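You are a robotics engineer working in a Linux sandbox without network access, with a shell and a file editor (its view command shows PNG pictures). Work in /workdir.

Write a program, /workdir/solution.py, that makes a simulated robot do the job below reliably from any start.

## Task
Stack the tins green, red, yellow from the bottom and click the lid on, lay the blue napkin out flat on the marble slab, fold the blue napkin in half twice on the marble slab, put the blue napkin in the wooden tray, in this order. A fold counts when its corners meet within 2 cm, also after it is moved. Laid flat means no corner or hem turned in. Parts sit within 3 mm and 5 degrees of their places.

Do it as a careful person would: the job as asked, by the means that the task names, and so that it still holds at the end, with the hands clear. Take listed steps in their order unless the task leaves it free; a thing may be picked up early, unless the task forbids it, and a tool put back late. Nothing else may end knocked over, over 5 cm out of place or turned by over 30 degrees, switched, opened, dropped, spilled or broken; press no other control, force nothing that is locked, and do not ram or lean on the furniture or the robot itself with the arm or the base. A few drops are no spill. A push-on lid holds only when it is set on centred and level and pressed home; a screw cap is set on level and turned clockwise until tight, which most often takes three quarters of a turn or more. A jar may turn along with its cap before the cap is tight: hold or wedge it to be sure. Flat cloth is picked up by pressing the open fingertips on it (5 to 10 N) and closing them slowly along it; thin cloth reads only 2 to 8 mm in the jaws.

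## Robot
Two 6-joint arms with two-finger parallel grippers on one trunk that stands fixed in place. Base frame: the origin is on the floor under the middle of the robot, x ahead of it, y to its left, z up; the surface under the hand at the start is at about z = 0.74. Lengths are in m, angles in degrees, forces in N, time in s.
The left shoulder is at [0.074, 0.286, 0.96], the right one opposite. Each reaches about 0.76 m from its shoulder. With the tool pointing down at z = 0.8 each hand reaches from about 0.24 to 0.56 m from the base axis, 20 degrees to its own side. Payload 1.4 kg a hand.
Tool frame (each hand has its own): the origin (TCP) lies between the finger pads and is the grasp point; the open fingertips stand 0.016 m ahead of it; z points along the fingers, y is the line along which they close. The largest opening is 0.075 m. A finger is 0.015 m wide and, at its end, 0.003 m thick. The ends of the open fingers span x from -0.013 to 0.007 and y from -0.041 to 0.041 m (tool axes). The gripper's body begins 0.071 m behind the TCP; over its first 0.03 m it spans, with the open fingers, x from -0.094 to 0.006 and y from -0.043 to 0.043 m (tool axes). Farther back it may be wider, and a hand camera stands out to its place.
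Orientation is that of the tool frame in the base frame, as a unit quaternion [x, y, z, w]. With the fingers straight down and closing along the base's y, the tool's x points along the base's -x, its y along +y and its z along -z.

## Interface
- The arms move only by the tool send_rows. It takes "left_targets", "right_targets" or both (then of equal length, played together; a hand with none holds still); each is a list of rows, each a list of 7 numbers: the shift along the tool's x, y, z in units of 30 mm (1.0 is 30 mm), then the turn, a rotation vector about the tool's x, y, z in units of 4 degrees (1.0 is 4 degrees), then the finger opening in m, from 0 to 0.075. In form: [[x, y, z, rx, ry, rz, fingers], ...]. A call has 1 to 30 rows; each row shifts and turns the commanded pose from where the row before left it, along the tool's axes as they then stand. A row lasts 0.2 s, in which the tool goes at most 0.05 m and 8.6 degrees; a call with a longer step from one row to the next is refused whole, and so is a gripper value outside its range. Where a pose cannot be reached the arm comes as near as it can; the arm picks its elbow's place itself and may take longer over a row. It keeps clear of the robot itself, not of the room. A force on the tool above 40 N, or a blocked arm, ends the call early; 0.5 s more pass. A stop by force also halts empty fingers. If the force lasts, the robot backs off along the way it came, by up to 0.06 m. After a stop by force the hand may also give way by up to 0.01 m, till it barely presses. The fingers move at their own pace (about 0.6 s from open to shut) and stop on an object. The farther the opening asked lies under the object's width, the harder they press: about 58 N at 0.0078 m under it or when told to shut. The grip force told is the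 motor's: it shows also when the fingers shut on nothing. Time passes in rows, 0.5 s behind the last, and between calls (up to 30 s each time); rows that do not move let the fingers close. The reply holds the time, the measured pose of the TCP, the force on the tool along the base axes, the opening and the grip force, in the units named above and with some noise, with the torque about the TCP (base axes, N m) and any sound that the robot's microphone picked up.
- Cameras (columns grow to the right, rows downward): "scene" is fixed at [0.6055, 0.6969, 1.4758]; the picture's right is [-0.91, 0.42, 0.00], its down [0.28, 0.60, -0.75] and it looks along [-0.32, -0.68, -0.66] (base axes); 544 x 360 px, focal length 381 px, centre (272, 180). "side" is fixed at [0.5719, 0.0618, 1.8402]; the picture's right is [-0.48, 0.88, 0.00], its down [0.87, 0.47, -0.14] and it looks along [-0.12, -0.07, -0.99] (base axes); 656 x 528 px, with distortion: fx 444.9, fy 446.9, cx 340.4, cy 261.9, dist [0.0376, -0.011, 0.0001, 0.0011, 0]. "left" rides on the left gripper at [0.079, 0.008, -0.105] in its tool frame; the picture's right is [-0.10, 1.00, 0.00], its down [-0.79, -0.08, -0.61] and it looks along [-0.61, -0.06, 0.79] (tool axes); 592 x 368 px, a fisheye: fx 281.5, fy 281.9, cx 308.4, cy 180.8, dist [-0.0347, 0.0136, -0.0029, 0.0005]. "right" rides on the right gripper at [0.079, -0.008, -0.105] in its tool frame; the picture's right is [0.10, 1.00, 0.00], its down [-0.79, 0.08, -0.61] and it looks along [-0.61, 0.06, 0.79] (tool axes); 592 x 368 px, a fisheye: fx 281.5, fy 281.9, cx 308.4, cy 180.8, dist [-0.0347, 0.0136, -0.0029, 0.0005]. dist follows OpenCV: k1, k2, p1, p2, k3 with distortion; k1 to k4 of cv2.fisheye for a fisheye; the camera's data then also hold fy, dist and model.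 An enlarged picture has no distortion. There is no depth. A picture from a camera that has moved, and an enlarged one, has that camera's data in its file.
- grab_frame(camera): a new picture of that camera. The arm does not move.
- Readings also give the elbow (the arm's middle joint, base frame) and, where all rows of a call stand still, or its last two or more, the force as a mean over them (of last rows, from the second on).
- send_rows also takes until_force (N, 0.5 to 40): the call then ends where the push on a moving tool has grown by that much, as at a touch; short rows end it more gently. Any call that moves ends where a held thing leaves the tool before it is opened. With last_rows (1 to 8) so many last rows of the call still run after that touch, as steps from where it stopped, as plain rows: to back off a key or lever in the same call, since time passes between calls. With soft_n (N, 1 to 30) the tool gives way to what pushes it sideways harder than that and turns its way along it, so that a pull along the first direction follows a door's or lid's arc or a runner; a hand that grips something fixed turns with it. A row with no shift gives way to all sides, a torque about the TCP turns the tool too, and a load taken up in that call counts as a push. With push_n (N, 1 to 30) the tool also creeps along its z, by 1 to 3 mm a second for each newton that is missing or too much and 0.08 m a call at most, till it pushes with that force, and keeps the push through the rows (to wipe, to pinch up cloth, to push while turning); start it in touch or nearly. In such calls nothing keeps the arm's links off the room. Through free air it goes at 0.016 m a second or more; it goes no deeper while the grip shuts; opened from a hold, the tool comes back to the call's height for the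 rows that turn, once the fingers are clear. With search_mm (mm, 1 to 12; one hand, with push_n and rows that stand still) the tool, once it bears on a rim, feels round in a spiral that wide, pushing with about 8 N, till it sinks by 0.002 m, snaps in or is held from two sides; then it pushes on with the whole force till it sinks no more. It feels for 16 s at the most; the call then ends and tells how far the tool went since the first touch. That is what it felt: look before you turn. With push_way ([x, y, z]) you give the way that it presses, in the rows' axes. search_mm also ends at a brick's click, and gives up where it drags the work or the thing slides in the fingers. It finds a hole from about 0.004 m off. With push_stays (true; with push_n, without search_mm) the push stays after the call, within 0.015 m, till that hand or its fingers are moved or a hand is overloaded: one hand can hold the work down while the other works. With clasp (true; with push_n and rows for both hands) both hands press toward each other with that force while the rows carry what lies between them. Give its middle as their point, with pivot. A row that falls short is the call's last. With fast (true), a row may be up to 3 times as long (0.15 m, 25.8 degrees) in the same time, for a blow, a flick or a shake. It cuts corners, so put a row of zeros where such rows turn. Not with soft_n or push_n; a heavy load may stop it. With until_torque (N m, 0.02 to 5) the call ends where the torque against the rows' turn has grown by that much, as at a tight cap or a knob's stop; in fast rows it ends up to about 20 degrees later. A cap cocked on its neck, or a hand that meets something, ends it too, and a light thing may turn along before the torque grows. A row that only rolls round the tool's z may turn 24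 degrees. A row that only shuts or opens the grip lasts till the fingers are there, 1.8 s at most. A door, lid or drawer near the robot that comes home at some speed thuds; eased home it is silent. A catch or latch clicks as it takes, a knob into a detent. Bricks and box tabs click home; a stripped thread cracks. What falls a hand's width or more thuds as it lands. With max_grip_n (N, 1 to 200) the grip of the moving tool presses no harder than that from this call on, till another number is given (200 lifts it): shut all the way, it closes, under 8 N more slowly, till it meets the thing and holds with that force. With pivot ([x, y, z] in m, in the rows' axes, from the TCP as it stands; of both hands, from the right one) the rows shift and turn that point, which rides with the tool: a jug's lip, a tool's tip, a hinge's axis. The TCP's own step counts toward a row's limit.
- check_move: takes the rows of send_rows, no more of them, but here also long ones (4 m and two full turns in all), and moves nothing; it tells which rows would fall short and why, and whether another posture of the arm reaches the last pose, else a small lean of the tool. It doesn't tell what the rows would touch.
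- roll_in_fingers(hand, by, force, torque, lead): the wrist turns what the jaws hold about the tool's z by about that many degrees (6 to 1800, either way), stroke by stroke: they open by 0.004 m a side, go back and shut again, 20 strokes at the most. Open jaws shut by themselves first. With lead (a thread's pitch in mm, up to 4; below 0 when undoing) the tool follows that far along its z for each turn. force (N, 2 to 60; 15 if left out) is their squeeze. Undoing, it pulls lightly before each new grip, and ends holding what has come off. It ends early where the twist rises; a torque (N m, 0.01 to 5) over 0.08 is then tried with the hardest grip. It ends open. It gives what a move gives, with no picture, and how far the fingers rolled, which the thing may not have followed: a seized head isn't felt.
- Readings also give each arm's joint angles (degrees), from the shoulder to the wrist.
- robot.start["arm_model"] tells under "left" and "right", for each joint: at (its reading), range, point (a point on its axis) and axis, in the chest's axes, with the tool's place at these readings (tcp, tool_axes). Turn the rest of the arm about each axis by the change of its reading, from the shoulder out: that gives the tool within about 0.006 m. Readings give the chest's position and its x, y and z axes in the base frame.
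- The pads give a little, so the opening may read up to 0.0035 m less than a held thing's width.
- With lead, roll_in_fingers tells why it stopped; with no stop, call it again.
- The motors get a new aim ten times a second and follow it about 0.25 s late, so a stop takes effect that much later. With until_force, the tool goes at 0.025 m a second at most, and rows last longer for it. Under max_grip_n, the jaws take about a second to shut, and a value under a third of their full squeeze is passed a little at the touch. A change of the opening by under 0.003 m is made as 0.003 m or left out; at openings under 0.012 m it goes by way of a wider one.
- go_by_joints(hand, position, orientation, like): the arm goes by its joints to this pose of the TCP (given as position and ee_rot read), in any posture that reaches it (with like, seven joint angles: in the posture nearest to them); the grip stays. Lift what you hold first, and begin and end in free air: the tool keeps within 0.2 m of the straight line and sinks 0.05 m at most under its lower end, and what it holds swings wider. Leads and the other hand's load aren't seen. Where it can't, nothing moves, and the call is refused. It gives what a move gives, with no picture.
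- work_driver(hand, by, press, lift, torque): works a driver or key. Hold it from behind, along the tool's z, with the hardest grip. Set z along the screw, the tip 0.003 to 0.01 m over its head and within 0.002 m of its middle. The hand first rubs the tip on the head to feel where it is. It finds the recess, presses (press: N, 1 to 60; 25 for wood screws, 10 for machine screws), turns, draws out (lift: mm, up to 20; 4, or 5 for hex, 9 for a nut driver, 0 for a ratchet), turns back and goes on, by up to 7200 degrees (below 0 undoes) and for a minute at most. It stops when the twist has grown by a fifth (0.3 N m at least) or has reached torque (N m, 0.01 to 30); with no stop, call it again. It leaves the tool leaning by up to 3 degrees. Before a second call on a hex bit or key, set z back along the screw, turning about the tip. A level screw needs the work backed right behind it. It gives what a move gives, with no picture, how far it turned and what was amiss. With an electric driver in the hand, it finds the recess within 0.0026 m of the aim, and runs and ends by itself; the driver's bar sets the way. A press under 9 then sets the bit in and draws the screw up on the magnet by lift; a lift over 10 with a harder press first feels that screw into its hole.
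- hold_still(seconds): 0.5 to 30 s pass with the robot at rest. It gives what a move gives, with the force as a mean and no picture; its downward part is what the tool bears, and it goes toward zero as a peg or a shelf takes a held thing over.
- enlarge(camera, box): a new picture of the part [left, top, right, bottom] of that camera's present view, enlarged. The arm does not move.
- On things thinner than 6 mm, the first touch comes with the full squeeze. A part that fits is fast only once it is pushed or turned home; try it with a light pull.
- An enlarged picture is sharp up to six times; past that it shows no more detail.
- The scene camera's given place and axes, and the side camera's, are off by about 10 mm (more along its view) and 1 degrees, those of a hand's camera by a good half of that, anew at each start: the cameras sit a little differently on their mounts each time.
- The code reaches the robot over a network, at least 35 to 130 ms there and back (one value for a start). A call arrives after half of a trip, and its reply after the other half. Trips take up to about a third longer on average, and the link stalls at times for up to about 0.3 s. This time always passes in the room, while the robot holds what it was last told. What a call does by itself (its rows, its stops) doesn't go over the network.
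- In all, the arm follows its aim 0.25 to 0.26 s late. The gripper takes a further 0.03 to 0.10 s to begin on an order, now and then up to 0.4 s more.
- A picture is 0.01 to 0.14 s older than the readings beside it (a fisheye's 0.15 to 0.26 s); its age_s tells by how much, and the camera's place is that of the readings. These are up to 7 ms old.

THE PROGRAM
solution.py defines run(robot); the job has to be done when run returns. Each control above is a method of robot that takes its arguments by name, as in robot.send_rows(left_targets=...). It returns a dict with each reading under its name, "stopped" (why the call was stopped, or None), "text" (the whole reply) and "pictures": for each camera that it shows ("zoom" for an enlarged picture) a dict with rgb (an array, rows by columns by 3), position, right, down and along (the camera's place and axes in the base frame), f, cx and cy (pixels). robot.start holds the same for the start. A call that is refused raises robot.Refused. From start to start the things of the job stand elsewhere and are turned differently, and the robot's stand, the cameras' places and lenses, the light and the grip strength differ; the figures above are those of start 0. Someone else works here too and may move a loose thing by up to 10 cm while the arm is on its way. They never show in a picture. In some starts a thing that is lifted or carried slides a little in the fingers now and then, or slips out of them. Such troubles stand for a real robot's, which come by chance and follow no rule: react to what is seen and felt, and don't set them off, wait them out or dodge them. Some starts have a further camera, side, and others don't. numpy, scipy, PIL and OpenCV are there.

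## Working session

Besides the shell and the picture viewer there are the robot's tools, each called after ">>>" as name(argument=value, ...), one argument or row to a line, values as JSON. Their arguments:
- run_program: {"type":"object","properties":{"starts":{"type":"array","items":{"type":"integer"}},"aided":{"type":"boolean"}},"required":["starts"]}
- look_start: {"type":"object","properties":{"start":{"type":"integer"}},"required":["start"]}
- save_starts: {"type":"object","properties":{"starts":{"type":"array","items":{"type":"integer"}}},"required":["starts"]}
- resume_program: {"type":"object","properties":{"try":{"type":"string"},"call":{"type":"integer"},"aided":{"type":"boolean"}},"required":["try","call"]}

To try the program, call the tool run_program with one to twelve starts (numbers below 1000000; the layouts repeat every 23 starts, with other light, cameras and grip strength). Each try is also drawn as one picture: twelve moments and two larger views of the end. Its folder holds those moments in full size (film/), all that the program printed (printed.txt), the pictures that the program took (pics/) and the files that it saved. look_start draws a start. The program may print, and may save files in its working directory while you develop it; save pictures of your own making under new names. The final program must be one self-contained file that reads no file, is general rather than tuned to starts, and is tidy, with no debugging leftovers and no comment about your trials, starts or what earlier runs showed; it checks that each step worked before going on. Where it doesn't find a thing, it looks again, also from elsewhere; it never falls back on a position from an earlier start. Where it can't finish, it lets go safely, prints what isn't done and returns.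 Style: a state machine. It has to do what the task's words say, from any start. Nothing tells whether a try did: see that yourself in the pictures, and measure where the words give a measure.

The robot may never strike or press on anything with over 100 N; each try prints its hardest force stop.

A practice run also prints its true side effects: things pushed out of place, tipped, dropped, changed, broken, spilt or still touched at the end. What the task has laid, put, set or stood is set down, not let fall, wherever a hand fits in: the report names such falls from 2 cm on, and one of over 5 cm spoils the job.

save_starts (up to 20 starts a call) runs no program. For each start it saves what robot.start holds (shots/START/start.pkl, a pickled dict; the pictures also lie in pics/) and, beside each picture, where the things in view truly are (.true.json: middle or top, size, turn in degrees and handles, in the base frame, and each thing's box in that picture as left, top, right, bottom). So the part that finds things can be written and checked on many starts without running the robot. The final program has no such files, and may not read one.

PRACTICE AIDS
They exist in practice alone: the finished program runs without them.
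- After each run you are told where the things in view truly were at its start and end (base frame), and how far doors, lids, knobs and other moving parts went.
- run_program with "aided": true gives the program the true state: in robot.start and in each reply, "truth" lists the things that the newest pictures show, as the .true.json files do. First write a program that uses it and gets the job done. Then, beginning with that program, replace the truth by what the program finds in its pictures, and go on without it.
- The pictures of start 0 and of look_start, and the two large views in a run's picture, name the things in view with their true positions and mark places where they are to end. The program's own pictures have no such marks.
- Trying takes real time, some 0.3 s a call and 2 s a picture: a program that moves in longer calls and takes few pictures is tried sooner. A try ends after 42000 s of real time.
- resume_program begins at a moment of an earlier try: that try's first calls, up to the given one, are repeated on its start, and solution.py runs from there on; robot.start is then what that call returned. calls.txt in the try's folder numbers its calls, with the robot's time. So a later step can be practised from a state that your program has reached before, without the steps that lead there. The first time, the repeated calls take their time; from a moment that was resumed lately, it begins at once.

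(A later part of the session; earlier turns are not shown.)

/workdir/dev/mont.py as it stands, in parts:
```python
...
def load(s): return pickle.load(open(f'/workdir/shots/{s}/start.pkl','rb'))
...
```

```bash
cd /workdir; cat src/f_job.py; cat src/b3_napkin.py
```

```text
# ---------------------------------------------------------------- the job

class Job:
    """The state machine: each state is a method that returns the name of the next one."""

    AFTER_SETBACK = {"calibrate": "calibrate", "find_parts": "find_parts", "move_part": "find_parts", "finish": "done"}
    MOST_VISITS = {"calibrate": 5, "find_parts": 12, "move_part": 30}
    MOST_SETBACKS_IN_A_ROW, MOST_REPEATS, MOST_PULLS = 6, 8, 4
    MOST_ROBOT_SECONDS, MOST_CLOCK_SECONDS = 15000, 36000
    REMEDIES = ("scrape", "sweep", "scrape", "smooth", "sweep", "scrape", "sweep")
    FIRST_FOLD, SECOND_FOLD = (0.0118, 0.012, 0.0135, 0.02), (0.0105, 0.0118, 0.014, 0.022)

    def __init__(self, robot):
        self.rig = Rig(robot)
        self.tiffin, self.napkin = Tiffin(self.rig), Napkin(self.rig)
        self.state, self.visits, self.setbacks = "calibrate", collections.Counter(), 0
        self.folds, self.draws, self.layings, self.remedies, self.pulls = 0, 0, 0, 0, 0
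        self.mishaps = (Setback, robot.Refused, ValueError, IndexError)
        self.began = time.monotonic()

    def calibrate(self):
        self.rig.locate_slab()
        self.rig.calibrate()
        return "find_parts"

    def find_parts(self):
        if self.tiffin.next is None:
            return "find_napkin"
        self.tiffin.survey()
        return "move_part"

    def move_part(self):
        self.tiffin.move_next()
        return "move_part" if self.tiffin.next else "find_napkin"

    def find_napkin(self):
        self.napkin.search()
        return self.next_for_napkin()

    def next_for_napkin(self):
        """The next step with the napkin, or a fresh start where that step has been repeated in vain."""
        state = self.step_for_shape()
        if state and self.visits[state] < self.MOST_REPEATS:
            return state
        self.folds = 0
        return "draw_out" if self.napkin.is_in_reach() else "fetch"

    def step_for_shape(self):
        """The state that follows from how the napkin lies, if any; a fold only counts while the napkin keeps its shape."""
        napkin = self.napkin
        if self.folds == 2 and napkin.is_quartered():
            napkin.locate_tray()
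            if napkin.is_in_tray():
                return "finish"
            return "tuck_in" if self.rig.tray.beyond(napkin.cloth.centre) < -0.055 else "line_up"
        if self.folds == 1 and napkin.is_halved():
            return "fold_twice" if napkin.overhangs() else "slide_out"
        self.folds = 0
        if napkin.is_flat():
            if napkin.slack_line() and self.pulls < self.MOST_PULLS:
                return "smooth"
            return "fold_once" if napkin.lies_at(napkin.mat) and napkin.is_on_slab() else "slide_to_mat"
        if napkin.is_nearly_flat() and self.remedies < len(self.REMEDIES):
            self.remedies += 1
            return self.REMEDIES[self.remedies - 1]
        if napkin.shows_near_hem() and not napkin.is_folded() and self.layings < 2:
            return "lay_flat"
        return None

    def fetch(self):
        self.napkin.fetch()
        return "find_napkin"

    def draw_out(self):
        stays_doubled = self.draws % 3 == 2 or self.layings and self.napkin.cloth.share < 0.55
        self.draws, self.layings, self.remedies, self.pulls = self.draws + 1, 0, 0, 0
        self.visits.clear()
        self.napkin.draw_out(peel=stays_doubled)
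        return "stretch"

    def stretch(self):
        self.napkin.stretch()
        return self.next_for_napkin()

    def lay_flat(self):
        self.layings, self.remedies, self.pulls = self.layings + 1, 0, 0
        self.napkin.lay_flat()
        return self.next_for_napkin()

    def scrape(self):
        self.napkin.scrape()
        return self.next_for_napkin()

    def sweep(self):
        self.napkin.sweep()
        return self.next_for_napkin()

    def smooth(self):
        if self.napkin.slack_line():
            self.pulls += 1
            self.napkin.smooth()
        return self.next_for_napkin()

    def slide_to_mat(self):
        self.pulls = self.MOST_PULLS
        self.napkin.slide_to(self.napkin.mat, self.napkin.skew_to(self.rig.slab))
        return self.next_for_napkin()

    def time_used(self):
        """The share of the allowed time that is gone, by whichever clock is further on."""
        return max(self.rig.time / self.MOST_ROBOT_SECONDS, (time.monotonic() - self.began) / self.MOST_CLOCK_SECONDS)

    def tolerance(self, limits):
        """By how much a fold's corners may seem to miss: little while there is time to fold again, and the task's measure at last."""
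        return np.interp(self.time_used(), (0, 0.5, 0.75, 0.92), limits)

    def fold_once(self):
        self.folds = 1 if self.napkin.fold_once() <= self.tolerance(self.FIRST_FOLD) else 0
        return self.next_for_napkin()

    def slide_out(self):
        self.napkin.slide_out()
        return self.next_for_napkin()

    def fold_twice(self):
        self.folds = 2 if self.napkin.fold_twice() <= self.tolerance(self.SECOND_FOLD) else 0
        return self.next_for_napkin()

    def line_up(self):
        if self.rig.slab.beyond(self.napkin.cloth.centre) < -0.04:
            self.napkin.line_up()
        return "put_away" if self.napkin.is_quartered() else "find_napkin"

    def put_away(self):
        self.folds = 2 if self.napkin.put_away() <= self.tolerance(self.SECOND_FOLD) + 0.002 else 0
        return self.next_for_napkin()

    def tuck_in(self):
        self.napkin.slide_to(self.rig.tray.centre, self.napkin.skew_to(self.rig.tray))
        return self.next_for_napkin()

    def finish(self):
        for arm in self.rig.arms:
            self.rig.rest(arm)
        return "done"

    def step(self):
        """Runs one state; after a setback the hands put down what they hold, and the robot looks again."""
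        try:
            self.state, self.setbacks = getattr(self, self.state)(), 0
        except self.mishaps as setback:
            self.report(setback)
            self.state, self.setbacks = self.AFTER_SETBACK.get(self.state, "find_napkin"), self.setbacks + 1
            with contextlib.suppress(*self.mishaps):
                self.tiffin.put_back()
                self.napkin.put_down()

    def report(self, setback):
        print(f"Setback in {self.state}: {setback}")

    def left_to_do(self):
        stacking = ["click the lid on" if name == "lid" else f"stack the {name} tin" for name in PARTS[len(self.tiffin.stack):]]
        folding = ["lay the napkin flat and fold it", "fold the napkin a second time", "put the napkin in the tray"]
        return stacking + folding[self.folds:]

    def has_patience(self):
        return (self.visits[self.state] < self.MOST_VISITS.get(self.state, np.inf)
                and self.setbacks < self.MOST_SETBACKS_IN_A_ROW and self.time_used() < 1 + 0.02 * self.folds)

    def run(self):
        while self.state != "done" and self.has_patience():
            self.visits[self.state] += 1
            self.step()
        if self.state == "done":
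            print("The job is done.")
            return
        with contextlib.suppress(*self.mishaps):
            self.napkin.put_down()
            self.finish()
        print("Not done: " + "; ".join(self.left_to_do()) + ".")


def run(robot):
    Job(robot).run()


# ---------------------------------------------------------------- seeing the napkin and the tray

def looks_like_tray(rgb):
    red, green, blue = np.moveaxis(rgb, -1, 0)
    return (green - blue < 0.49 * (red - blue)) & (red > 1.25 * blue) & (green > 0.42 * red) & (red > 40)


def find_tray(view, around):
    """The tray's place near a point, on that level, and how well a reddish square fits there."""
    plan = Plan(around, 0.3, 0.002)
    rgb = view.sample(plan.points)
    napkin = morph(blueness(rgb) > 0.16, cv2.MORPH_CLOSE, 8)
    votes = np.where(looks_like_tray(rgb) | napkin, 1.0 - 0.3 * napkin, -1.0 * (looks_like_wood(rgb) | looks_like_marble(rgb)))
    return best_square(plan, votes * view.shows(plan.points), TRAY_SIDE)


def blueness(rgb):
    return np.log((rgb[..., 2] + 12) / (rgb[..., 0] + 12))


def tints(views, points, unseen=0.0):
    """The blueness at points, each from the first view that shows it."""
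    found = np.select([view.shows(points) for view in views], [blueness(view.sample(points)) for view in views], unseen)
    return np.clip(found, -0.18, 0.3).astype(np.float32)


def nearest_stripe(views, point, across):
    """The shift from a point to the middle of the nearest of the stripes that lie side by side along a direction."""
    steps, between_colours = np.arange(-62, 63) / 2000, 0.09
    strip = point + steps[:, None, None] * across + np.linspace(-0.012, 0.012, 25)[:, None] * np.cross(UP, across)
    paleness = between_colours - tints(views, strip, between_colours).mean(1)
    shifts = steps[np.abs(steps) <= CHECK_PITCH / 2]
    stripes = np.maximum(STRIPE_WIDTH - np.abs(wrap(steps - shifts[:, None], CHECK_PITCH)), 0)
    return shifts[np.argmax(stripes @ (paleness * np.hanning(len(steps))))] * across


def find_top_corner(views, corner, legs, pale_hems):
    """The top layer's corner near a corner of the outline, found by the check that begins there, and how well that fits."""
    steps = np.arange(-7, 68) / 1000
    points = corner + 0.002 * UP + np.dstack(np.meshgrid(steps, steps)) @ legs
    stripes = [(np.arange(0.5, 40) / 1000 + STRIPE_WIDTH * (not pale)) % CHECK_PITCH < STRIPE_WIDTH for pale in pale_hems]
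    check = np.outer(2 - stripes[1], 2 - stripes[0]).astype(np.float32)
    fits = cv2.matchTemplate(*(cv2.GaussianBlur(image, (0, 0), 1.5) for image in (tints(views, points), check)), cv2.TM_CCOEFF_NORMED)
    best = np.unravel_index(np.argmax(fits - 5 * norm(points - corner)[:len(fits), :len(fits)]), fits.shape)
    return points[best], fits[best]


def cloth_beyond(view, point, legs):
    """How far cloth shows beyond a point, against the first of a corner's legs."""
    steps = np.arange(50) / 1000
    points = point + np.dstack(np.meshgrid(-steps, np.arange(-14, 15) / 1000)) @ legs
    cloth = (tints([view], points, -1) > PALE_TINT) & (view.sample(points)[..., 0] < view.glare)
    return steps[morph(cloth, cv2.MORPH_OPEN, 2).any(0)].max(initial=0)


def morph(mask, operation, radius):
    kernel = cv2.getStructuringElement(cv2.MORPH_ELLIPSE, (2 * radius + 1, 2 * radius + 1))
    return cv2.morphologyEx(mask.astype(np.uint8), operation, kernel) > 0


def weave_of(blue, mask):
    """The local direction of the check, as complex numbers with four times its bearing."""
    down, across = np.gradient(cv2.GaussianBlur(blue.astype(np.float32), (0, 0), 2))
    weights = np.hypot(down, across) * morph(mask, cv2.MORPH_ERODE, 4)
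    angles = 4 * np.arctan2(down, across)
    real, imaginary, total = (cv2.GaussianBlur(weights * part, (0, 0), 14) for part in (np.cos(angles), np.sin(angles), 1))
    return (real + 1j * imaginary) / (total + 1e-4)


def fit_line(points, start, end, doubt=0.02):
    """Shifts the ends of a stretch sideways, by about doubt at most, onto the line that most of the points follow."""
    along = unit(level(end - start))
    across = np.cross(UP, along)
    shares = (points - start) @ along / norm(level(end - start))
    shifts = consensus(np.c_[1 - shares, shares], (points - start) @ across, np.ones(len(points)), np.full(2, doubt), 0.003)
    return np.array([start, end]) + shifts[:, None] * across


def legs_of(corners):
    """For each corner of a four-sided figure, the directions of its sides: lengthwise, then across."""
    return unit(corners[[[1, 3], [0, 2], [3, 1], [2, 0]]] - corners[:, None])


class Cloth:
    """The napkin's silhouette on a plan with millimetre cells, pieced together from views: its blue, with a pale fringe."""

    def __init__(self, plan, views, fringe=9):
        self.plan, self.views = plan, views
        shown, blue, stripes = np.zeros((3, *plan.points.shape[:2]), bool)
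        for view in views:
            rgb, fresh = view.sample(plan.points), view.shows(plan.points) & ~shown
            tint = cv2.GaussianBlur(blueness(rgb), (0, 0), 1)
            blue |= morph(fresh & (tint > 0.16) & (rgb[..., 2] > rgb[..., 0] + 14), cv2.MORPH_OPEN, 1)
            stripes |= fresh & (tint > PALE_TINT) & (rgb[..., 0] < view.glare)
            shown |= fresh
        stripes = morph(stripes & morph(blue, cv2.MORPH_DILATE, fringe), cv2.MORPH_OPEN, 2)
        labels, _ = ndimage.label(ndimage.binary_fill_holes(morph(blue | stripes, cv2.MORPH_CLOSE, 9)))
        self.mask = mask = (labels > 0) & (labels == np.bincount(labels.ravel(), blue.ravel()).argmax())
        self.share = mask.sum() * (plan.cell / NAPKIN_SIDE) ** 2
        if self.share < 0.03:
            raise Setback("the napkin is not in sight")
        self.centre = plan.points[mask].mean(0)
        self.hidden = plan.points[morph(mask, cv2.MORPH_DILATE, 12) & ~shown][::40]
        columns, rows = cv2.findContours(mask.astype(np.uint8), cv2.RETR_EXTERNAL, cv2.CHAIN_APPROX_NONE)[0][0][::3, 0].T
        weave = weave_of(blue, mask)
        self.evenness = abs(weave[mask].mean())
        border, weave = plan.points[rows, columns], weave[rows, columns]
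        inward = unit(np.cross(np.roll(border, -6, 0) - np.roll(border, 6, 0), UP))
        behind, ahead = (unit(level(np.roll(border, steps, 0) - border)) for steps in (12, -12))
        hemness, *leg_fits = (np.real(weave * np.exp(-4j * bearing(way))) for way in (inward, behind, ahead))
        cornerness = np.maximum(np.min(leg_fits, axis=0), 0) * np.cross(behind, ahead)[:, 2]
        in_view = morph(shown, cv2.MORPH_ERODE, 6)[rows, columns]
        if in_view.sum() < 20:
            raise Setback("the napkin's edge is not in sight")
        self.outline, self.inward, self.hemness, self.cornerness = (part[in_view] for part in (border, inward, hemness, cornerness))

    def near_hem(self):
        """The right and left end of the longest straight hem that faces the robot."""
        facing = (self.inward[:, 0] > 0.6) & (self.hemness > 0.2)
        if facing.sum() >= 20:
            points = self.outline[facing]
            start, end = fit_line(points, *(np.median(points, 0) + [[0, -0.15, 0], [0, 0.15, 0]]), 0.08)
            along = unit(end - start)
            places, offsets = np.array([along, np.cross(along, UP)]) @ (self.outline - start).T
            hem = places[facing & (np.abs(offsets) < 0.012) & (np.abs(self.inward @ along) < 0.4)]
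            if len(hem) >= 20:
                places = places[(np.abs(offsets) < 0.015) & (places > hem.min() - 0.025) & (places < hem.max() + 0.025)]
                return start + np.array([[places.min()], [places.max()]]) * along
        return np.array([self.centre, self.centre])

    def box(self):
        """The corners of the smallest rectangle round the outline: near right, far right, far left, near left."""
        box = self.plan.place(cv2.boxPoints(cv2.minAreaRect(self.plan.cells(self.outline).astype(np.float32))))
        return at_height(box[np.argsort(bearing(box - box.mean(0)))], self.centre[2])

    def corners(self):
        """The corners of the best four-sided figure, in the same order."""
        lines = []
        for start, end in zip(self.box, np.roll(self.box, -1, 0)):
            inward = np.cross(UP, unit(end - start))
            points = self.outline[(self.inward @ inward > 0.8) & ((self.outline - start) @ inward < 0.05)]
            lines.append(np.cross(*at_height(fit_line(points, start, end), 1.0)))
        crossings = np.cross(np.roll(lines, 1, 0), lines)
        crossings = at_height(crossings / crossings[:, 2:], self.centre[2])
        return np.array([self.sharpen(*corner) for corner in zip(crossings, legs_of(crossings))])

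    def sharpen(self, corner, legs):
        """Moves a corner to where the stretches of the outline next to it would meet."""
        for _ in range(2):
            places = ((self.outline - corner) @ np.linalg.pinv(legs)).T
            beside = (np.abs(places) < 0.015) & (np.abs(places[::-1] - 0.025) < 0.011)
            corner = corner + (np.array([np.median(np.r_[off[near], 0]) for off, near in zip(places, beside)]) + 0.0007) @ legs
        return corner

    def outermost(self, corner, legs):
        """Moves a corner till its legs just take in all layers that lie there."""
        for reach in (0.07, 0.04):
            places = np.r_[(self.outline - corner) @ np.linalg.pinv(legs), [[0, 0]]]
            corner = corner + (np.percentile(places[places.max(1) < reach], 4, axis=0) + 0.001) @ legs
        return corner

    def tip(self, index):
        """The point of the outline that sticks out most at a corner."""
        return self.outline[np.argmin(self.outline @ legs_of(self.corners)[index].sum(0))]

    def hem_tint(self, inward):
        return np.median(tints(self.views, self.outline[self.inward @ inward > 0.9] + STRIPE_WIDTH / 2 * inward))

    def pale_hems(self):
        """For each corner and each of its legs, whether the check begins with a stripe that way."""
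        return np.array([[self.hem_tint(leg) < self.hem_tint(-leg) for leg in legs] for legs in legs_of(self.corners)])

    def mismatch(self, corner, legs, pale_hems):
        """How far apart the layers seem to end at a corner of the outline; a top corner that is not flat counts as farther off."""
        corner = self.outermost(corner, legs)
        top, fit = find_top_corner(self.views, corner, legs, pale_hems)
        return max(norm(level(top - corner)), self.gaps(corner[None])[0] - 0.002) + 0.07 * max(0.95 - fit, 0)

    def extents(self, corner, legs):
        """How far the quartered napkin reaches from a corner along each of its legs."""
        places = ((self.outline - self.outermost(corner, legs)) @ np.linalg.pinv(legs)).T
        opposite = (places > 0.12) & (np.abs(places[::-1] - 0.043) < 0.02)
        return np.array([np.median(np.r_[reach[far], np.inf]) for reach, far in zip(places, opposite)])

    def has_unbroken_check(self, corner, legs):
        """Whether the check runs on from a corner across the quartered napkin, as it does when no layer is turned back."""
        steps = np.arange(18, 143) / 1000
        face = cv2.GaussianBlur(tints(self.views, corner + 0.002 * UP + np.dstack(np.meshgrid(steps, steps)) @ legs), (0, 0), 1.5)
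        return cv2.matchTemplate(face[58:, 58:], face[:59, :59], cv2.TM_CCOEFF_NORMED).max() > 0.6

    def gaps(self, points):
        """How far points lie from the outline."""
        return cdist(points[:, :2], self.outline[:, :2]).min(1)

    def has_sharp_corners(self):
        """Whether no tip is turned in; the one where the pale hems cross looks like marble, and so may seem blunt."""
        palest = np.argmin([sum(map(self.hem_tint, legs)) for legs in legs_of(self.corners)])
        return np.delete(self.gaps(self.corners), palest).max() < 0.0058
```

```bash
cd /workdir; ls runs/236_start181; sed -n 195,214p runs/236_start181/calls.txt | cut -c1-420; echo; sed -n 186,198p runs/236_start164/calls.txt | cut -c1-420; cat exp/common.py; cat dev/hooks.py
```

```text
calls.txt
ck
film
film.png
log.txt
n
pics
printed.txt
rec.pkl
solution.py
v
195 229.0 s enlarge
196 229.8 s send_rows
197 230.8 s send_rows
198 231.6 s send_rows
199 232.4 s send_rows
200 233.2 s send_rows
201 234.2 s send_rows
202 235.0 s send_rows
203 235.8 s send_rows
204 236.6 s send_rows
205 237.4 s send_rows
206 238.2 s send_rows
207 239.4 s send_rows
208 240.2 s send_rows
209 241.2 s send_rows
210 242.0 s go_by_joints
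211 242.8 s go_by_joints
212 245.1 s send_rows
213 246.2 s hold_still
214 246.2 s enlarge

186 214.3 s send_rows
187 215.1 s send_rows
188 215.9 s send_rows
189 216.7 s send_rows
190 217.4 s send_rows
191 218.2 s send_rows
192 219.0 s send_rows
193 220.2 s send_rows
194 221.0 s send_rows
195 221.8 s send_rows
196 222.6 s go_by_joints
197 223.5 s go_by_joints
198 225.4 s send_rows
mm=lambda x:(np.clip(x,-9.999,9.999)*1e3).round().astype(int).tolist()
def runno(): return int(os.getcwd().split('/runs/')[1][:3])
def truec(rig):
    sl=rig.slab; return sl.centre+(np.array(tru('blue napkin')['own_corners'])-SPY.truth['marble slab']['top'])@yawed(sl.yaw).T
def spread4(tag=''):
    if 'blue napkin' not in SPY.truth: return
    c=np.array(tru('blue napkin')['own_corners']); d=cdist(c,c)[np.triu_indices(4,1)]; log('SPREAD',tag,mm(d[d<0.15]),mm(c-[0,0,0.75]),'top',mm(tru('blue napkin')['top_z']-0.75))
MOMENTS={}
def moment(run,ck,call=None):
    for l in open(f'/workdir/runs/{run}/calls.txt'):
        if l.split()[0]==str(call or ck): MOMENTS[float(l.split()[1])]=(run,ck,call or ck)
def moment2(run,ck,run2,call):
    for l in open(f'/workdir/runs/{run2}/calls.txt'):
        if l.split()[0]==str(call): MOMENTS[float(l.split()[1])]=(run,ck,call)
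def auto(f):
    global run
    def run(robot):
        k=min(MOMENTS,key=lambda k:abs(k-robot.start['time'])); job=quick(robot,*MOMENTS[k]); log('FROM',MOMENTS[k]); job.__dict__.setdefault('leeway',1.0)
        try: f(job,job.rig,job.napkin)
        except Exception: log(traceback.format_exc())
        log('END')
STOP=(); ONCE=True; MAXV=3
def main(job):
    while job.state!='done' and job.visits[job.state]<MAXV and job.state not in STOP:
        s=job.state; job.visits[s]+=1; job.step()
        if s in('fold_once','fold_twice','line_up','put_away'):
            fixed('scene',job.napkin.cloth.centre,0.14 if s=='fold_once' else 0.1,s); spread4(s)
            if ONCE and (s=='put_away' and job.state!='find_napkin' or not job.folds and job.state!='find_napkin'): break
def onward(job,rig,n): job.state='find_napkin'; main(job)
def relc(rig,tag,ref=2):
    c=truec(rig); d=cdist(c,c).max(); log('REL',tag,mm(c-at_height(c[ref],rig.slab.centre[2])),'max3',mm(d),'max2',mm(cdist(c[:,:2],c[:,:2]).max()),'ref',mm(c[ref,:2]),'top',mm(tru('blue napkin')['top_z']-0.75))
_rel=ClothHands.release
def _rel2(h,arms): arms=list(arms); log('  release at',[round(a.opening*1e3,1) for a in arms]); _rel(h,arms)
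ClothHands.release=_rel2
def rec(tag,rig,**k):
    if 'blue napkin' in SPY.truth: pickle.dump(dict(tag=tag,n=SPY.n,true=truec(rig),top=tru('blue napkin')['top_z'],tips={a.name:a.pose for a in rig.arms},jaws={a.name:a.opening for a in rig.arms},**k),open('rec.pkl','ab'))
def _around(name):
    f=getattr(Napkin,name)
    def g(n):
        rec('before '+name,n.rig,est=n.cloth.corners); r=f(n); rec('after '+name,n.rig,est=n.cloth.corners,box=n.cloth.box,r=r); log('  RESULT',name,r and mm(r)); return r
    setattr(Napkin,name,g)
for _n in('fold_once','fold_twice','line_up','put_away'): _around(_n)
_wrap(Napkin,'worst_flaw',lambda n,r:log('  flaw',mm(r[0]-n.cloth.centre)[:2],r[1].round(1)[:2],mm(r[2])))
JAM=0.0075; PP=dict(slant=0.85,a=0.021,b=0.021,d=0.03,bite=0.0115,x=0.46,z=0.01,w=0.028)
_wrap(Rig,'set_jaws',lambda rig,r,o:max(o.values())==0 and JOB[0].napkin.hands.holders and log('  shut',[round(a.opening*1e3,1) for a in o]))
_wrap(ClothHands,'pinch',lambda h,*a:rec('pinched',h.rig)); _wrap(ClothHands,'gather',lambda h,*a:rec('pinched',h.rig))
_ns=nearest_stripe
def nearest_stripe(views,point,across):
    r=_ns(views,point,across); log('  stripe','left' if point[1]>JOB[0].napkin.cloth.centre[1] else 'right',round(r@across*1e3,1)); return r
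def stat(n,tag):
    if 'blue napkin' not in SPY.truth: return
    rig=n.rig; c=truec(rig); c=c[cdist(n.cloth.corners,c).argmin(1)]; e=n.cloth.corners; LASTN['order']=cdist(e,truec(rig)).argmin(1)
    log('NOTE',tag,'sides',mm(norm(level(np.roll(c,-1,0)-c))),mm(norm(np.roll(e,-1,0)-e)),'diag',mm(norm(level(c[2:]-c[:2]))),mm(norm(e[2:]-e[:2])),'z',mm(c[:,2]-rig.slab.centre[2]),'top',mm(tru('blue napkin')['top_z']-0.75),'open',tru('blue napkin')['lies_open'],'share',round(n.cloth.share,3),'at',mm(e.mean(0)-rig.slab.centre)[:2],round(np.degrees(n.skew_to(rig.slab))))
_f1=Napkin.fold_once
def _fold1(n):
    stat(n,'flat'); r=_f1(n)
    if 'blue napkin' in SPY.truth: c=truec(n.rig)[LASTN['order']]; e=n.cloth.corners; log('NOTE result left',mm(c[2]-c[3]),'right',mm(c[1]-c[0]),'top',mm(tru('blue napkin')['top_z']-0.75),'est',mm(r),'sides',mm(norm(np.roll(e,-1,0)-e)))
    return r
Napkin.fold_once=_fold1
_wrap(Napkin,'smooth',lambda n,r:stat(n,'smoothed'))
_wrap(Napkin,'take_middle_line',lambda n,r,*_:[close_up(n.rig,a,0.05) for a in n.rig.arms])
def _sc(h,r,arm,corner,*a):
    if 'blue napkin' in SPY.truth: log('NOTE in hand',mm(h.rig.slab.beyond(corner)),mm(sorted(apply(inverse(arm.pose),truec(h.rig)),key=norm)[:2]),arm.opening,mm(arm.tip-corner))
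    close_up(h.rig,arm)
_wrap(ClothHands,'scoop',_sc)
def _lo(n,r,goal):
    if 'blue napkin' in SPY.truth: log('NOTE lower',mm(r[0]-goal),mm(sorted(truec(n.rig)-r[0],key=norm)[:2]),np.degrees(bearing(r[1])).round())
    if 'blue napkin' in SPY.truth: LASTN['o4']=np.argsort(truec(n.rig)[:,2])
_wrap(Napkin,'see_lower_corner',_lo)
def _so(n,r):
    if 'blue napkin' in SPY.truth: slab=n.rig.slab; near,far=n.folded[:2]; c=np.array(sorted(truec(n.rig),key=lambda p:norm(p-near))[:2]); log('NOTE overhang est',mm(slab.beyond(near)),round(bearing(far-near),2),'true',mm(slab.beyond(c)),'z',mm(c[:,2]-slab.centre[2]))
_wrap(Napkin,'slide_out',_so)
_wrap(Napkin,'see_lower_corner',lambda n,r,g:LASTN.update(low=r[0]))
def _state(rig,tag):
    r=LASTN['low']
    if 'blue napkin' in SPY.truth:
        c=truec(rig); o=LASTN['o4']; log('NOTE',tag,'tip',mm(rig.right.tip-r),'low',mm(c[o[:2]]-r),'top',mm(c[o[2:]]-r),'z',rig.right.pose[:3,2].round(1))
def _rv(n,r,corner,legs):
    LASTN['low']=r
    if 'blue napkin' in SPY.truth: log('NOTE review',mm(r-corner),mm(sorted(truec(n.rig)-r,key=norm)[:2]))
_wrap(Napkin,'review_lower_corner',_rv)
def _to(h,r,origins,slants,onward,pace,stations):
    rig=h.rig
    if stations[-1][1]<0.02: [close_up(rig,a,0.12) for a in rig.arms]; _state(rig,'laid'); rec('laid',rig,low=LASTN['low'])
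_wrap(ClothHands,'turn_over',_to)
_wrap(Napkin,'fold_twice',lambda n,r:(_state(n.rig,'final'),log('NOTE packet',mm(n.folded-LASTN['low']))))


# ================================================================ DEV HOOKS
import pickle, time, os, traceback, copy
np.set_printoptions(precision=4, suppress=True, linewidth=180)
_lf = open('log.txt', 'a') if '/runs/' in os.getcwd() else None
class Spy:
    def __init__(s, robot, n=0):
        s._r=robot; s.n=n; s.start=robot.start; s.Refused=robot.Refused; s.truth={}; s.t=robot.start.get('time',0); s.see(robot.start); s.t0=time.time(); print(time.strftime('%H:%M:%S'),file=_lf)
    def see(s,r):
        for t in r.get('truth') or []: s.truth[t['name']]=t
        s.t=r.get('time',s.t); s.last=r
    def __getattr__(s, name):
        f=getattr(s._r,name)
        def call(**k):
            s.n+=1
            t1=time.time()
            try: r=f(**k)
            except s.Refused as e: log('  REFUSED',name,e); raise
            s.see(r); BUSY[name]+=time.time()-t1
            extra=[l for l in r['text'].splitlines() if not l.startswith(('time','left_','right_','chest','taken','stops so far')) and 'f, cx' not in l and 'joints allow' not in l]
            if extra or r['stopped']: log('  REPLY',name,r['stopped'],extra,r.get('left_joint angles'),r.get('right_joint angles'))
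            return r
        return call
SPY=None; SHOTS=[]; BUSY=collections.Counter()
def log(*a): print(f'[{SPY.n} {SPY.t:.0f}s {time.time()-SPY.t0:.0f}r]' if SPY else '',*a,file=_lf,flush=True)
def keep(view,tag='',**k):
    v=copy.copy(view); v.rgb=view.rgb.clip(0,255).astype(np.uint8)
    os.makedirs('v',exist_ok=True); pickle.dump(dict(view=v.__dict__,tag=tag,n=SPY.n,truth=copy.deepcopy(SPY.truth),**k),open(f'v/{SPY.n:04d}.pkl','wb'))
def _wrap(cls,name,after):
    f=getattr(cls,name)
    def g(self,*a,**k):
        r=f(self,*a,**k); after(self,r,*a,**k); return r
    setattr(cls,name,g)
_keep=lambda rig,v,arm,*a,**k: keep(v,arm.name,hand=arm.pose,opening=arm.opening,slab=rig.slab.__dict__)
_wrap(Rig,'snapshot',_keep); _wrap(Rig,'look',_keep)
_FIX={}
def fixed(cam,c,r,tag=''):
    if cam not in _FIX: _FIX[cam]=View(SPY.grab_frame(camera=cam)['pictures'][cam])
    v=_FIX[cam]; px=v.project(np.array(c)+r*np.r_[np.eye(3),-np.eye(3)])
    box=np.clip(np.r_[px.min(0),px.max(0)],0,np.r_[v.size,v.size]).round().astype(int).tolist()
    try: keep(View(SPY.enlarge(camera=cam,box=box)['pictures']['zoom']),cam+' '+str(tag))
    except SPY.Refused as e: log('refused',e)
def tru(n): return [t for k,t in SPY.truth.items() if n in k][0]
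```

```bash
cd /workdir; grep -n "^\[\(19[0-9]\|20[0-9]\|21[0-9]\|22[0-9]\) " runs/236_start181/log.txt | cut -c1-520 | head -30; echo; grep -n "^\[\(18[0-9]\|19[0-9]\|20[0-9]\) " runs/236_start164/log.txt | cut -c1-520 | head; cat dev/jobhooks.py; ls runs/236_start181/ck | head -20
```

```text
21:[190 225s 218r]   grip red [ -4.4  40.9 -18.6] tilt [-0.5 -0.3] open 0.0036
22:[190 225s 218r]   aimed (array([ 5.,  6., 53.]), 2) [ 1.   2.4 62.3]
23:[195 229s 225r]   grip red [ -4.6  41.1 -18.5] tilt [-0.4 -1.2] open 0.0036
24:[209 241s 242r]   REPLY send_rows stopped in row 1 (left hand): the force on the tool passed its limit at 123 N (the readings are from after the stop); the commanded pose is now the measured one ['stopped in row 1 (left hand): the force on the tool passed its limit at 123 N (the readings are from after the stop); the commanded pose is now the measured one'] [11.3, 26.0, 0.0, 115.5, 25.7, 93.5, 32.5] [-40.0, -14.1, 0.0, 102.7, 65.6, 92.5, 0.9]
25:[210 242s 243r] SETBACK move_part Setback('stopped in row 1 (left hand): the force on the tool passed its limit at 123 N (the readings are from after the stop); the commanded pose is now the measured one') ['move_part', 'move_next', 'let_go', 'set_jaws', 'send']
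26:[210 242s 243r] STATE -> find_parts cpu 15 {'grab': 3, 'go_b': 29, 'send': 123, 'hold': 33, 'enla': 33}
27:[220 255s 256r] STATE -> move_part cpu 18 {'grab': 3, 'go_b': 32, 'send': 128, 'hold': 35, 'enla': 34}
28:[222 259s 258r] PLAN red left [0.3881 0.2627 0.8183]
29:[227 264s 263r]   refind red [0.3761 0.248  0.8366] [ 11.  -24.9]

22:[184 213s 218r]   grip red [ -5.2  39.9 -20. ] tilt [0.4 0.1] open 0.004
23:[195 222s 230r]   REPLY send_rows stopped in row 1 (left hand): the force on the tool passed its limit at 40 N (the readings are from after the stop); the commanded pose is now the measured one ['stopped in row 1 (left hand): the force on the tool passed its limit at 40 N (the readings are from after the stop); the commanded pose is now the measured one'] [20.9, 5.1, 0.0, 137.7, 30.2, 94.2, 32.6] [-42.3, -13.3, 0.0, 101.1, 66.5, 91.7, -1.8]
24:[196 223s 230r] SETBACK move_part Setback('stopped in row 1 (left hand): the force on the tool passed its limit at 40 N (the readings are from after the stop); the commanded pose is now the measured one') ['move_part', 'move_next', 'let_go', 'set_jaws', 'send']
25:[196 223s 230r] STATE -> find_parts cpu 12 {'grab': 3, 'go_b': 22, 'send': 121, 'hold': 30, 'enla': 36}
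26:[206 234s 242r] STATE -> move_part cpu 15 {'grab': 3, 'go_b': 25, 'send': 124, 'hold': 31, 'enla': 38}
27:[208 237s 244r] PLAN red left [0.2678 0.2513 0.8261]
def rel(a,b):
    try: return ((np.array(tru(a)['centre'])-tru(b)['centre'])*1e3).round(1),tru(a)['tilt']
    except Exception: return ''
def _cg(t,v): h=t.held; log('  grip',t.load,(t.grip[:3,3]*1e3).round(1),'tilt',np.degrees(h[:2,2]).round(1),'open',t.carrier.opening)
_wrap(Tiffin,'check_grip',_cg)
_wrap(Tiffin,'plan',lambda t,r,n:log('PLAN',n,r[0].name,r[2]))
_wrap(Tiffin,'aim_at_stack',lambda t,r:log('  aimed',rel(t.load,t.stack[-1]),((t.held[:3,3]-t.places[t.stack[-1]])*1e3).round(1)))
_wrap(Tiffin,'refind',lambda t,r,a,n:log('  refind',n,r[:3,3],np.degrees(r[:2,2]).round(1)))
Job.report=lambda j,e:log('SETBACK',j.state,repr(e),[f.name for f in traceback.extract_tb(e.__traceback__) if f.name!='g'][1:])
def checkpoint(job):
    r=job.rig.robot; job.rig.robot=None; os.makedirs('ck',exist_ok=True)
    class P(pickle.Pickler):
        def persistent_id(s,o): return o.__name__ if isinstance(o,type) and globals().get(o.__name__) is o and o.__module__==Job.__module__ else None
    with open(f'ck/{SPY.n:04d}.pkl','wb') as f: P(f).dump((job,SPY.truth))
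    job.rig.robot=r
def restore(robot,run,n):
    global SPY
    class U(pickle.Unpickler):
        def persistent_load(s,name): return globals()[name]
    job,truth=U(open(f'/workdir/runs/{run}/ck/{n:04d}.pkl','rb')).load()
    SPY=job.rig.robot=Spy(robot,n); SPY.truth={**truth,**SPY.truth}
    return job
_wrap(Job,'step',lambda j,r:(log('STATE ->',j.state,'cpu',round(time.process_time()),{k[:4]:round(v) for k,v in BUSY.items()}),checkpoint(j)))
RESUME=None
def main(job): job.run()
def run(robot):
    global SPY
    if RESUME: job=restore(robot,*RESUME)
    else: SPY=Spy(robot); job=Job(SPY)
    try: main(job)
    except Exception: log(traceback.format_exc())
    log('END')
0095.pkl
0107.pkl
0114.pkl
0126.pkl
0160.pkl
0210.pkl
0220.pkl
0269.pkl
0314.pkl
0357.pkl
0408.pkl
0441.pkl
0500.pkl
0506.pkl
0523.pkl
0557.pkl
0574.pkl
0608.pkl
0636.pkl
0667.pkl
```

```bash
cd /workdir; grep -l "force" runs/2[0-3]*/log.txt | wc -l; grep -H "REPLY send_rows" runs/2[0-3]*/log.txt runs/1[5-9]*/log.txt | grep -i "force" | cut -c1-260 | tail -40
```

```text
9
runs/224_start103/log.txt:[1039 1557s 3115r]   REPLY send_rows stopped in row 2 (right hand): the force on the tool passed its limit at 45 N (the readings are from after the stop); the commanded pose is now the measured one ['stopped in row 2 (right hand): the
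runs/224_start97/log.txt:[324 407s 740r]   REPLY send_rows stopped in row 2 (right hand): the force on the tool passed its limit at 51 N (the readings are from after the stop); the commanded pose is now the measured one ['stopped in row 2 (right hand): the for
runs/224_start97/log.txt:[724 1050s 1829r]   REPLY send_rows stopped in row 4 (left hand): the force on the tool passed its limit at 40 N (the readings are from after the stop); the commanded pose is now the measured one ['stopped in row 4 (left hand): the for
runs/224_start97/log.txt:[773 1121s 1930r]   REPLY send_rows stopped in row 2 (left hand): the force on the tool passed its limit at 46 N (the readings are from after the stop); the commanded pose is now the measured one ['stopped in row 2 (left hand): the for
runs/226_start143/log.txt:[225 250s 240r]   REPLY send_rows stopped in row 1 (left hand): the force on the tool passed its limit at 40 N (the readings are from after the stop); the commanded pose is now the measured one ['stopped in row 1 (left hand): the forc
runs/235_start166/log.txt:[150 189s 188r]   REPLY send_rows stopped in row 1 (left hand): the force on the tool passed its limit at 44 N (the readings are from after the stop); the commanded pose is now the measured one ['stopped in row 1 (left hand): the forc
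runs/236_start164/log.txt:[195 222s 230r]   REPLY send_rows stopped in row 1 (left hand): the force on the tool passed its limit at 40 N (the readings are from after the stop); the commanded pose is now the measured one ['stopped in row 1 (left hand): the forc
runs/236_start177/log.txt:[1060 1563s 4734r]   REPLY send_rows stopped in row 1 (right hand): the force on the tool passed its limit at 41 N (the readings are from after the stop); the commanded pose is now the measured one ['stopped in row 1 (right hand): the
runs/236_start181/log.txt:[209 241s 242r]   REPLY send_rows stopped in row 1 (left hand): the force on the tool passed its limit at 123 N (the readings are from after the stop); the commanded pose is now the measured one ['stopped in row 1 (left hand): the for
runs/155_start51/log.txt:[121 149s 153r]   REPLY send_rows stopped in row 1 (left hand): the force on the tool passed its limit at 45 N (the readings are from after the stop); the commanded pose is now the measured one ['stopped in row 1 (left hand): the force
runs/194_start15/log.txt:[410 597s 9r]   REPLY send_rows stopped in row 7 (right hand): the force on the tool passed its limit at 40 N (the readings are from after the stop); the commanded pose is now the measured one ['stopped in row 7 (right hand): the force
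```

```bash
cd /workdir; for r in 226_start143:225 235_start166:150 236_start177:1060 224_start103:1039 224_start97:324; do d=${r%:*}; n=${r#*:}; echo == $d; grep -B4 -A1 "^\[$n .*REPLY" runs/$d/log.txt | sed 's/(the readings.*measured one//' | cut -c1-230; done; echo; sed -n 1,45p runs/236_start181/log.txt | cut -c1-150
```

```text
== 226_start143
[206 235s 220r]   grip red [ -4.5  40.5 -16.1] tilt [0.7 0.1] open 0.0034
[209 237s 223r]   grip red [ -4.5  40.5 -16.1] tilt [-0.   0.1] open 0.0034
[209 237s 223r]   aimed (array([ 2.,  3., 59.]), 1) [ 0.9  0.6 61.9]
[214 240s 228r]   grip red [ -4.3  40.3 -16.3] tilt [0.3 0.3] open 0.0034
[225 250s 240r]   REPLY send_rows stopped in row 1 (left hand): the force on the tool passed its limit at 40 N '] [-24.4, 3.7, 0.0, 138.1, 24.9, 91.5, 1.8] [-44.1, -13.3, 0.0, 101.2, 64.8, 89.2, -2.1]
[226 250s 241r] SETBACK move_part Setback('stopped in row 1 (left hand): the force on the tool passed its limit at 40 N ') ['move_part', 'move_next', 'let_go', 'set_jaws', 'send']
== 235_start166
[132 174s 166r]   grip red [ -3.4  40.7 -17.9] tilt [2.6 1.5] open 0.0034
[136 177s 170r]   grip red [ -3.2  40.5 -18.3] tilt [0.2 0.3] open 0.0034
[136 177s 170r]   aimed (array([ 2.,  3., 60.]), 1) [ 0.2  0.8 63.5]
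[141 181s 176r]   grip red [ -3.3  40.6 -18.1] tilt [ 0.1 -0. ] open 0.0034
[150 189s 188r]   REPLY send_rows stopped in row 1 (left hand): the force on the tool passed its limit at 44 N '] [-23.7, 3.9, 0.0, 138.0, 25.5, 91.1, -1.4] [-44.5, -11.9, 0.0, 100.0, 64.2, 89.5, -2.5]
[151 190s 188r] SETBACK move_part Setback('stopped in row 1 (left hand): the force on the tool passed its limit at 44 N ') ['move_part', 'move_next', 'let_go', 'set_jaws', 'send']
== 236_start177
[1035 1519s 4509r]   drawn [('right', 41.8, [-12, 13, 67], 'yaw -63 z [ 0.19 -0.44 -0.88]')]
[1045 1530s 4557r]   shut [2.7]
[1048 1537s 4593r]   drawn [('right', 42.4, [-12, 10, 68], 'yaw -63 z [ 0.21 -0.45 -0.87]')]
[1058 1560s 4713r]   shut [3.4]
[1060 1563s 4734r]   REPLY send_rows stopped in row 1 (right hand): the force on the tool passed its limit at 41 N '] [-43.4, -11.7, 0.0, 100.1, 66.1, 88.5, -3.0] [0.6, 70.4, 0.0, 44.0, 48.5, 85.6, -9.5]
[1061 1564s 4739r]   drawn [('right', 12.6, [5, 4, 5], 'yaw 11 z [ 0.3   0.07 -0.95]')]
== 224_start103
[1016 1521s 3035r] STATE -> draw_out
[1026 1538s 3070r]   shut [2.7]
[1028 1543s 3083r]   drawn [('right', 42.1, [-4, -17, 69], 'yaw 87 z [ 0.03  0.48 -0.87]')]
[1038 1556s 3112r]   shut [2.0]
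[1039 1557s 3115r]   REPLY send_rows stopped in row 2 (right hand): the force on the tool passed its limit at 45 N '] [-39.0, -9.6, 0.0, 99.4, 69.6, 91.7, -2.0] [53.3, 68.2, 0.0, 47.1, 52.4, 112.5, 50.2]
[1040 1558s 3118r]   drawn [('right', 16.0, [3, -6, 7], 'yaw -2 z [ 0.48 -0.04 -0.88]')]
== 224_start97
[303 360s 500r] STATE -> draw_out
[311 381s 630r]   shut [3.5]
[313 385s 653r]   drawn [('right', 42.1, [-9, -3, 60], 'yaw -10 z [ 0.29 -0.07 -0.95]')]
[323 406s 735r]   shut [2.0]
[324 407s 740r]   REPLY send_rows stopped in row 2 (right hand): the force on the tool passed its limit at 51 N '] [-38.1, -14.7, 0.0, 102.3, 67.3, 93.1, -1.2] [28.1, 70.1, 0.0, 41.7, 54.3, 98.2, 40.8]
[325 408s 744r]   drawn [('right', 17.5, [3, -5, -4], 'yaw -10 z [ 0.18 -0.05 -0.98]')]

07:02:23
[95 108s 102r] STATE -> find_parts cpu 7 {'grab': 3, 'go_b': 15, 'send': 38, 'hold': 18, 'enla': 17}
[107 128s 119r] STATE -> move_part cpu 10 {'grab': 3, 'go_b': 19, 'send': 44, 'hold': 19, 'enla': 19}
[109 132s 122r] PLAN red right [0.39   0.     0.7944]
[114 138s 128r] SETBACK move_part Setback('the red part is not where it was') ['move_part', 'move_next', 'pick_up', 'refind']
[114 138s 128r] STATE -> find_parts cpu 11 {'grab': 3, 'go_b': 21, 'send': 48, 'hold': 20, 'enla': 19}
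[126 155s 143r] STATE -> move_part cpu 13 {'grab': 3, 'go_b': 24, 'send': 54, 'hold': 21, 'enla': 21}
[128 159s 146r] PLAN red right [0.39   0.     0.7944]
[133 164s 150r]   refind red [ 0.3546 -0.2992  0.7852] [ 0.5 -0.3]
[136 166s 152r]   refind red [ 0.3548 -0.2991  0.7854] [ 0.2 -0.2]
[142 172s 158r]   grip red [ -5.3  41.7 -15.3] tilt [ 1.8 -0.8] open 0.0036
[146 180s 168r]   grip red [ -5.7  42.2 -13.2] tilt [0.5 1.2] open 0.0036
[160 191s 180r]   refind red [0.3895 0.0009 0.7928] [-0.8  1.7]
[160 191s 180r] STATE -> move_part cpu 14 {'grab': 3, 'go_b': 26, 'send': 79, 'hold': 26, 'enla': 26}
[162 196s 184r] PLAN red left [0.3973 0.2514 0.8137]
[166 200s 188r]   refind green [0.3911 0.2602 0.7774] [-2.5 -2. ]
[171 205s 192r]   refind red [0.3875 0.0003 0.7948] [-0.4  0.2]
[174 207s 194r]   refind red [0.3875 0.0007 0.7949] [-0.2  0.1]
[180 213s 201r]   grip red [ -5.5  42.2 -16. ] tilt [ 0.3 -2. ] open 0.0036
[184 221s 211r]   grip red [ -4.3  40.8 -18.8] tilt [1.5 1.2] open 0.0036
[190 225s 218r]   grip red [ -4.4  40.9 -18.6] tilt [-0.5 -0.3] open 0.0036
[190 225s 218r]   aimed (array([ 5.,  6., 53.]), 2) [ 1.   2.4 62.3]
[195 229s 225r]   grip red [ -4.6  41.1 -18.5] tilt [-0.4 -1.2] open 0.0036
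[209 241s 242r]   REPLY send_rows stopped in row 1 (left hand): the force on the tool passed its limit at 123 N (the readings are from after the stop)
[210 242s 243r] SETBACK move_part Setback('stopped in row 1 (left hand): the force on the tool passed its limit at 123 N (the readings are from after 
[210 242s 243r] STATE -> find_parts cpu 15 {'grab': 3, 'go_b': 29, 'send': 123, 'hold': 33, 'enla': 33}
[220 255s 256r] STATE -> move_part cpu 18 {'grab': 3, 'go_b': 32, 'send': 128, 'hold': 35, 'enla': 34}
[222 259s 258r] PLAN red left [0.3881 0.2627 0.8183]
[227 264s 263r]   refind red [0.3761 0.248  0.8366] [ 11.  -24.9]
[230 267s 266r]   refind red [0.3793 0.2546 0.8278] [ 13.9 -32. ]
[235 273s 273r]   grip red [ -3.9  42.  -14.6] tilt [ 13.7 -34. ] open 0.0032
[240 282s 284r]   grip red [ -3.5  41.1 -15.6] tilt [1.1 1. ] open 0.0032
[246 287s 289r]   grip red [ -3.4  41.  -15.8] tilt [0.3 0.1] open 0.0032
[246 287s 289r]   aimed (array([ 3.,  3., 53.]), 1) [-0.4 -0.1 61.8]
[251 290s 295r]   grip red [ -3.5  41.1 -16.3] tilt [ 0.2 -1.4] open 0.0032
[265 304s 311r]   REPLY send_rows None ["left hand out of reach, approached as far as the arm can: row 1 (row 1: the arm can't take that pose from thi
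[269 307s 315r]   refind red [0.3789 0.2598 0.8278] [-1.4 -5.2]
[269 307s 315r] STATE -> move_part cpu 19 {'grab': 3, 'go_b': 34, 'send': 171, 'hold': 41, 'enla': 41}
[271 310s 317r] PLAN red left [0.3787 0.2608 0.8185]
[276 315s 322r]   refind red [0.3785 0.2589 0.8287] [-0.8 -4.8]
[279 318s 324r]   refind red [0.3788 0.2592 0.8278] [-0.7 -5.6]
[284 322s 330r]   grip red [ -4.4  42.2 -14.9] tilt [ 0.4 -7.2] open 0.0036
[290 332s 341r]   grip red [ -4.2  41.4 -16.1] tilt [1.  0.4] open 0.0036
[294 335s 346r]   grip red [ -4.   41.3 -16.4] tilt [0.2 0.1] open 0.0036
[294 335s 346r]   aimed (array([ 3.,  1., 54.]), 2) [ 0.3 -0.4 60.5]
```

```bash
cd /workdir/dev; cat v.py; ls ../runs/236_start181/v | sed -n 28,50p | tr '\n' ' '; grep -n "def quick" -A12 *.py | head -30
```

```text
#!/usr/bin/env python3
# v.py run lo hi [cols size tagfilter]
from lib import *
a=sys.argv[1:]
os.system("rm -f /workdir/view/v.png"); vs=views(a[0],int(a[1]),int(a[2])); cols=int(a[3]) if len(a)>3 else 4; sz=int(a[4]) if len(a)>4 else 400
if len(a)>5: vs=[d for d in vs if any(t in d['tag'] for t in a[5].split(','))]
vs=list({d['n']:d for d in vs}.values())[-16:]; print(len(vs)); save('v',montage([label(u8(d['v'].rgb),f"{d['n']} {d['tag']}") for d in vs],cols,sz,sz))
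0133.pkl 0136.pkl 0142.pkl 0146.pkl 0160.pkl 0166.pkl 0171.pkl 0174.pkl 0180.pkl 0184.pkl 0190.pkl 0195.pkl 0214.pkl 0220.pkl 0227.pkl 0230.pkl 0235.pkl 0240.pkl 0246.pkl 0251.pkl 0269.pkl 0276.pkl 0279.pkl clothhooks.py:1:def quick(robot,run,n,base=0):
clothhooks.py-2-    job=restore(robot,run,n); SPY.n=base
clothhooks.py-3-    job.__dict__.setdefault('layings',1); job.__dict__.setdefault('draws',0); job.__dict__.setdefault('pulls',0); job.__dict__.setdefault('remedies',0); job.napkin.__dict__.pop('lane',None); job.rig.__dict__.setdefault('tray',getattr(job.napkin,'tray',None)); job.folds=job.folds or 0; job.napkin.__dict__.setdefault('spine',heading(2.6)); job.napkin.hands.misses=0; JOB[0]=job
clothhooks.py-4-    for a in job.rig.arms: a.read(robot.start); a.aim=a.angles; a.jaw=a.opening if a.opening>0.008 else 0.0; job.rig.relax(a)
clothhooks.py-5-    return job
clothhooks.py-6-def nap(tag=''):
clothhooks.py-7-    t=tru('blue napkin'); c=np.array(t['own_corners']); log('NAP',tag,(c*1e3).round().astype(int).tolist(),'open',t['lies_open'],'top',t['top_z'],'jaws',[round(SPY.last[h+'_opening']*1e3,1) for h in HANDS if h+'_opening' in SPY.last]); return c
clothhooks.py-8-def desc(p): return f"yaw {np.degrees(bearing(-(turn_onto(p[:3, 2], -UP) @ p[:3, 0]))):.0f} z {p[:3,2].round(2)}"
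clothhooks.py-9-def close_up(rig,arm,r=0.06): rig.snapshot(arm,ring(arm.tip,r))
clothhooks.py-10-def script(f,*ck):
clothhooks.py-11-    global run
clothhooks.py-12-    def run(robot):
clothhooks.py-13-        job=quick(robot,*ck)
```

```bash
cd /workdir/dev; python v.py 236_start181 184 230 4 400; python - <<'E'
import pickle
s=pickle.load(open('/workdir/shots/0/start.pkl','rb'))
for j in s['arm_model']['left']['joints']: print(j)
E
grep -v "^\[" ../runs/236_start181/printed.txt | head; sed -n 1,40p ../src/a_geometry.py
```

```text
7
"""Stacks and closes a tiffin, then spreads a napkin, folds it twice and puts it in the tray.

Everything is measured with the hand cameras. The marble slab serves as the target against
which the arms are calibrated, and as the reference in every later picture.
"""
import collections
import contextlib
import functools
import itertools
import time
from dataclasses import dataclass

import cv2
import numpy as np
from scipy import ndimage
from scipy.optimize import least_squares
from scipy.spatial.distance import cdist
from scipy.spatial.transform import Rotation

HANDS = ("left", "right")
AHEAD, LEFT, UP = np.eye(3)
FINGERS_DOWN = np.diag([-1.0, 1.0, -1.0])

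TABLE_HEIGHT = 0.74
SLAB_SIDE, SLAB_THICKNESS = 0.37, 0.01
MARBLE_TINT = np.array([1.06, 1.0, 0.87])

# A tin is placed by the middle line of its bead, the lid by its outer edge.
RIM_RADIUS, RIM_HEIGHT, BEAD_RADIUS = 0.0428, 0.0445, 0.00175
LID_RADIUS, LID_HEIGHT, KNOB_HEIGHT = 0.045, 0.0065, 0.0215
TIN_PITCH, LID_PITCH = 0.04, 0.002
SCAN_STEP = 0.00025

NAPKIN_SIDE, PACKET_SIZE = 0.31, (0.157, 0.155)
CHECK_PITCH, STRIPE_WIDTH, PALE_TINT = NAPKIN_SIDE / 10, 0.008, -0.115
TRAY_SIDE, TRAY_WALL, TRAY_FLOOR, TRAY_HEIGHT = 0.215, 0.005, 0.005, 0.022

JAW_OPEN = 0.075
TIP_AHEAD = 0.016
JOINT_STIFFNESS = np.array([75.0, 75.0, 75.0, 10.0, 10.0, 10.0])Traceback (most recent call last):
  File "<stdin>", line 3, in <module>
KeyError: 'joints'
```

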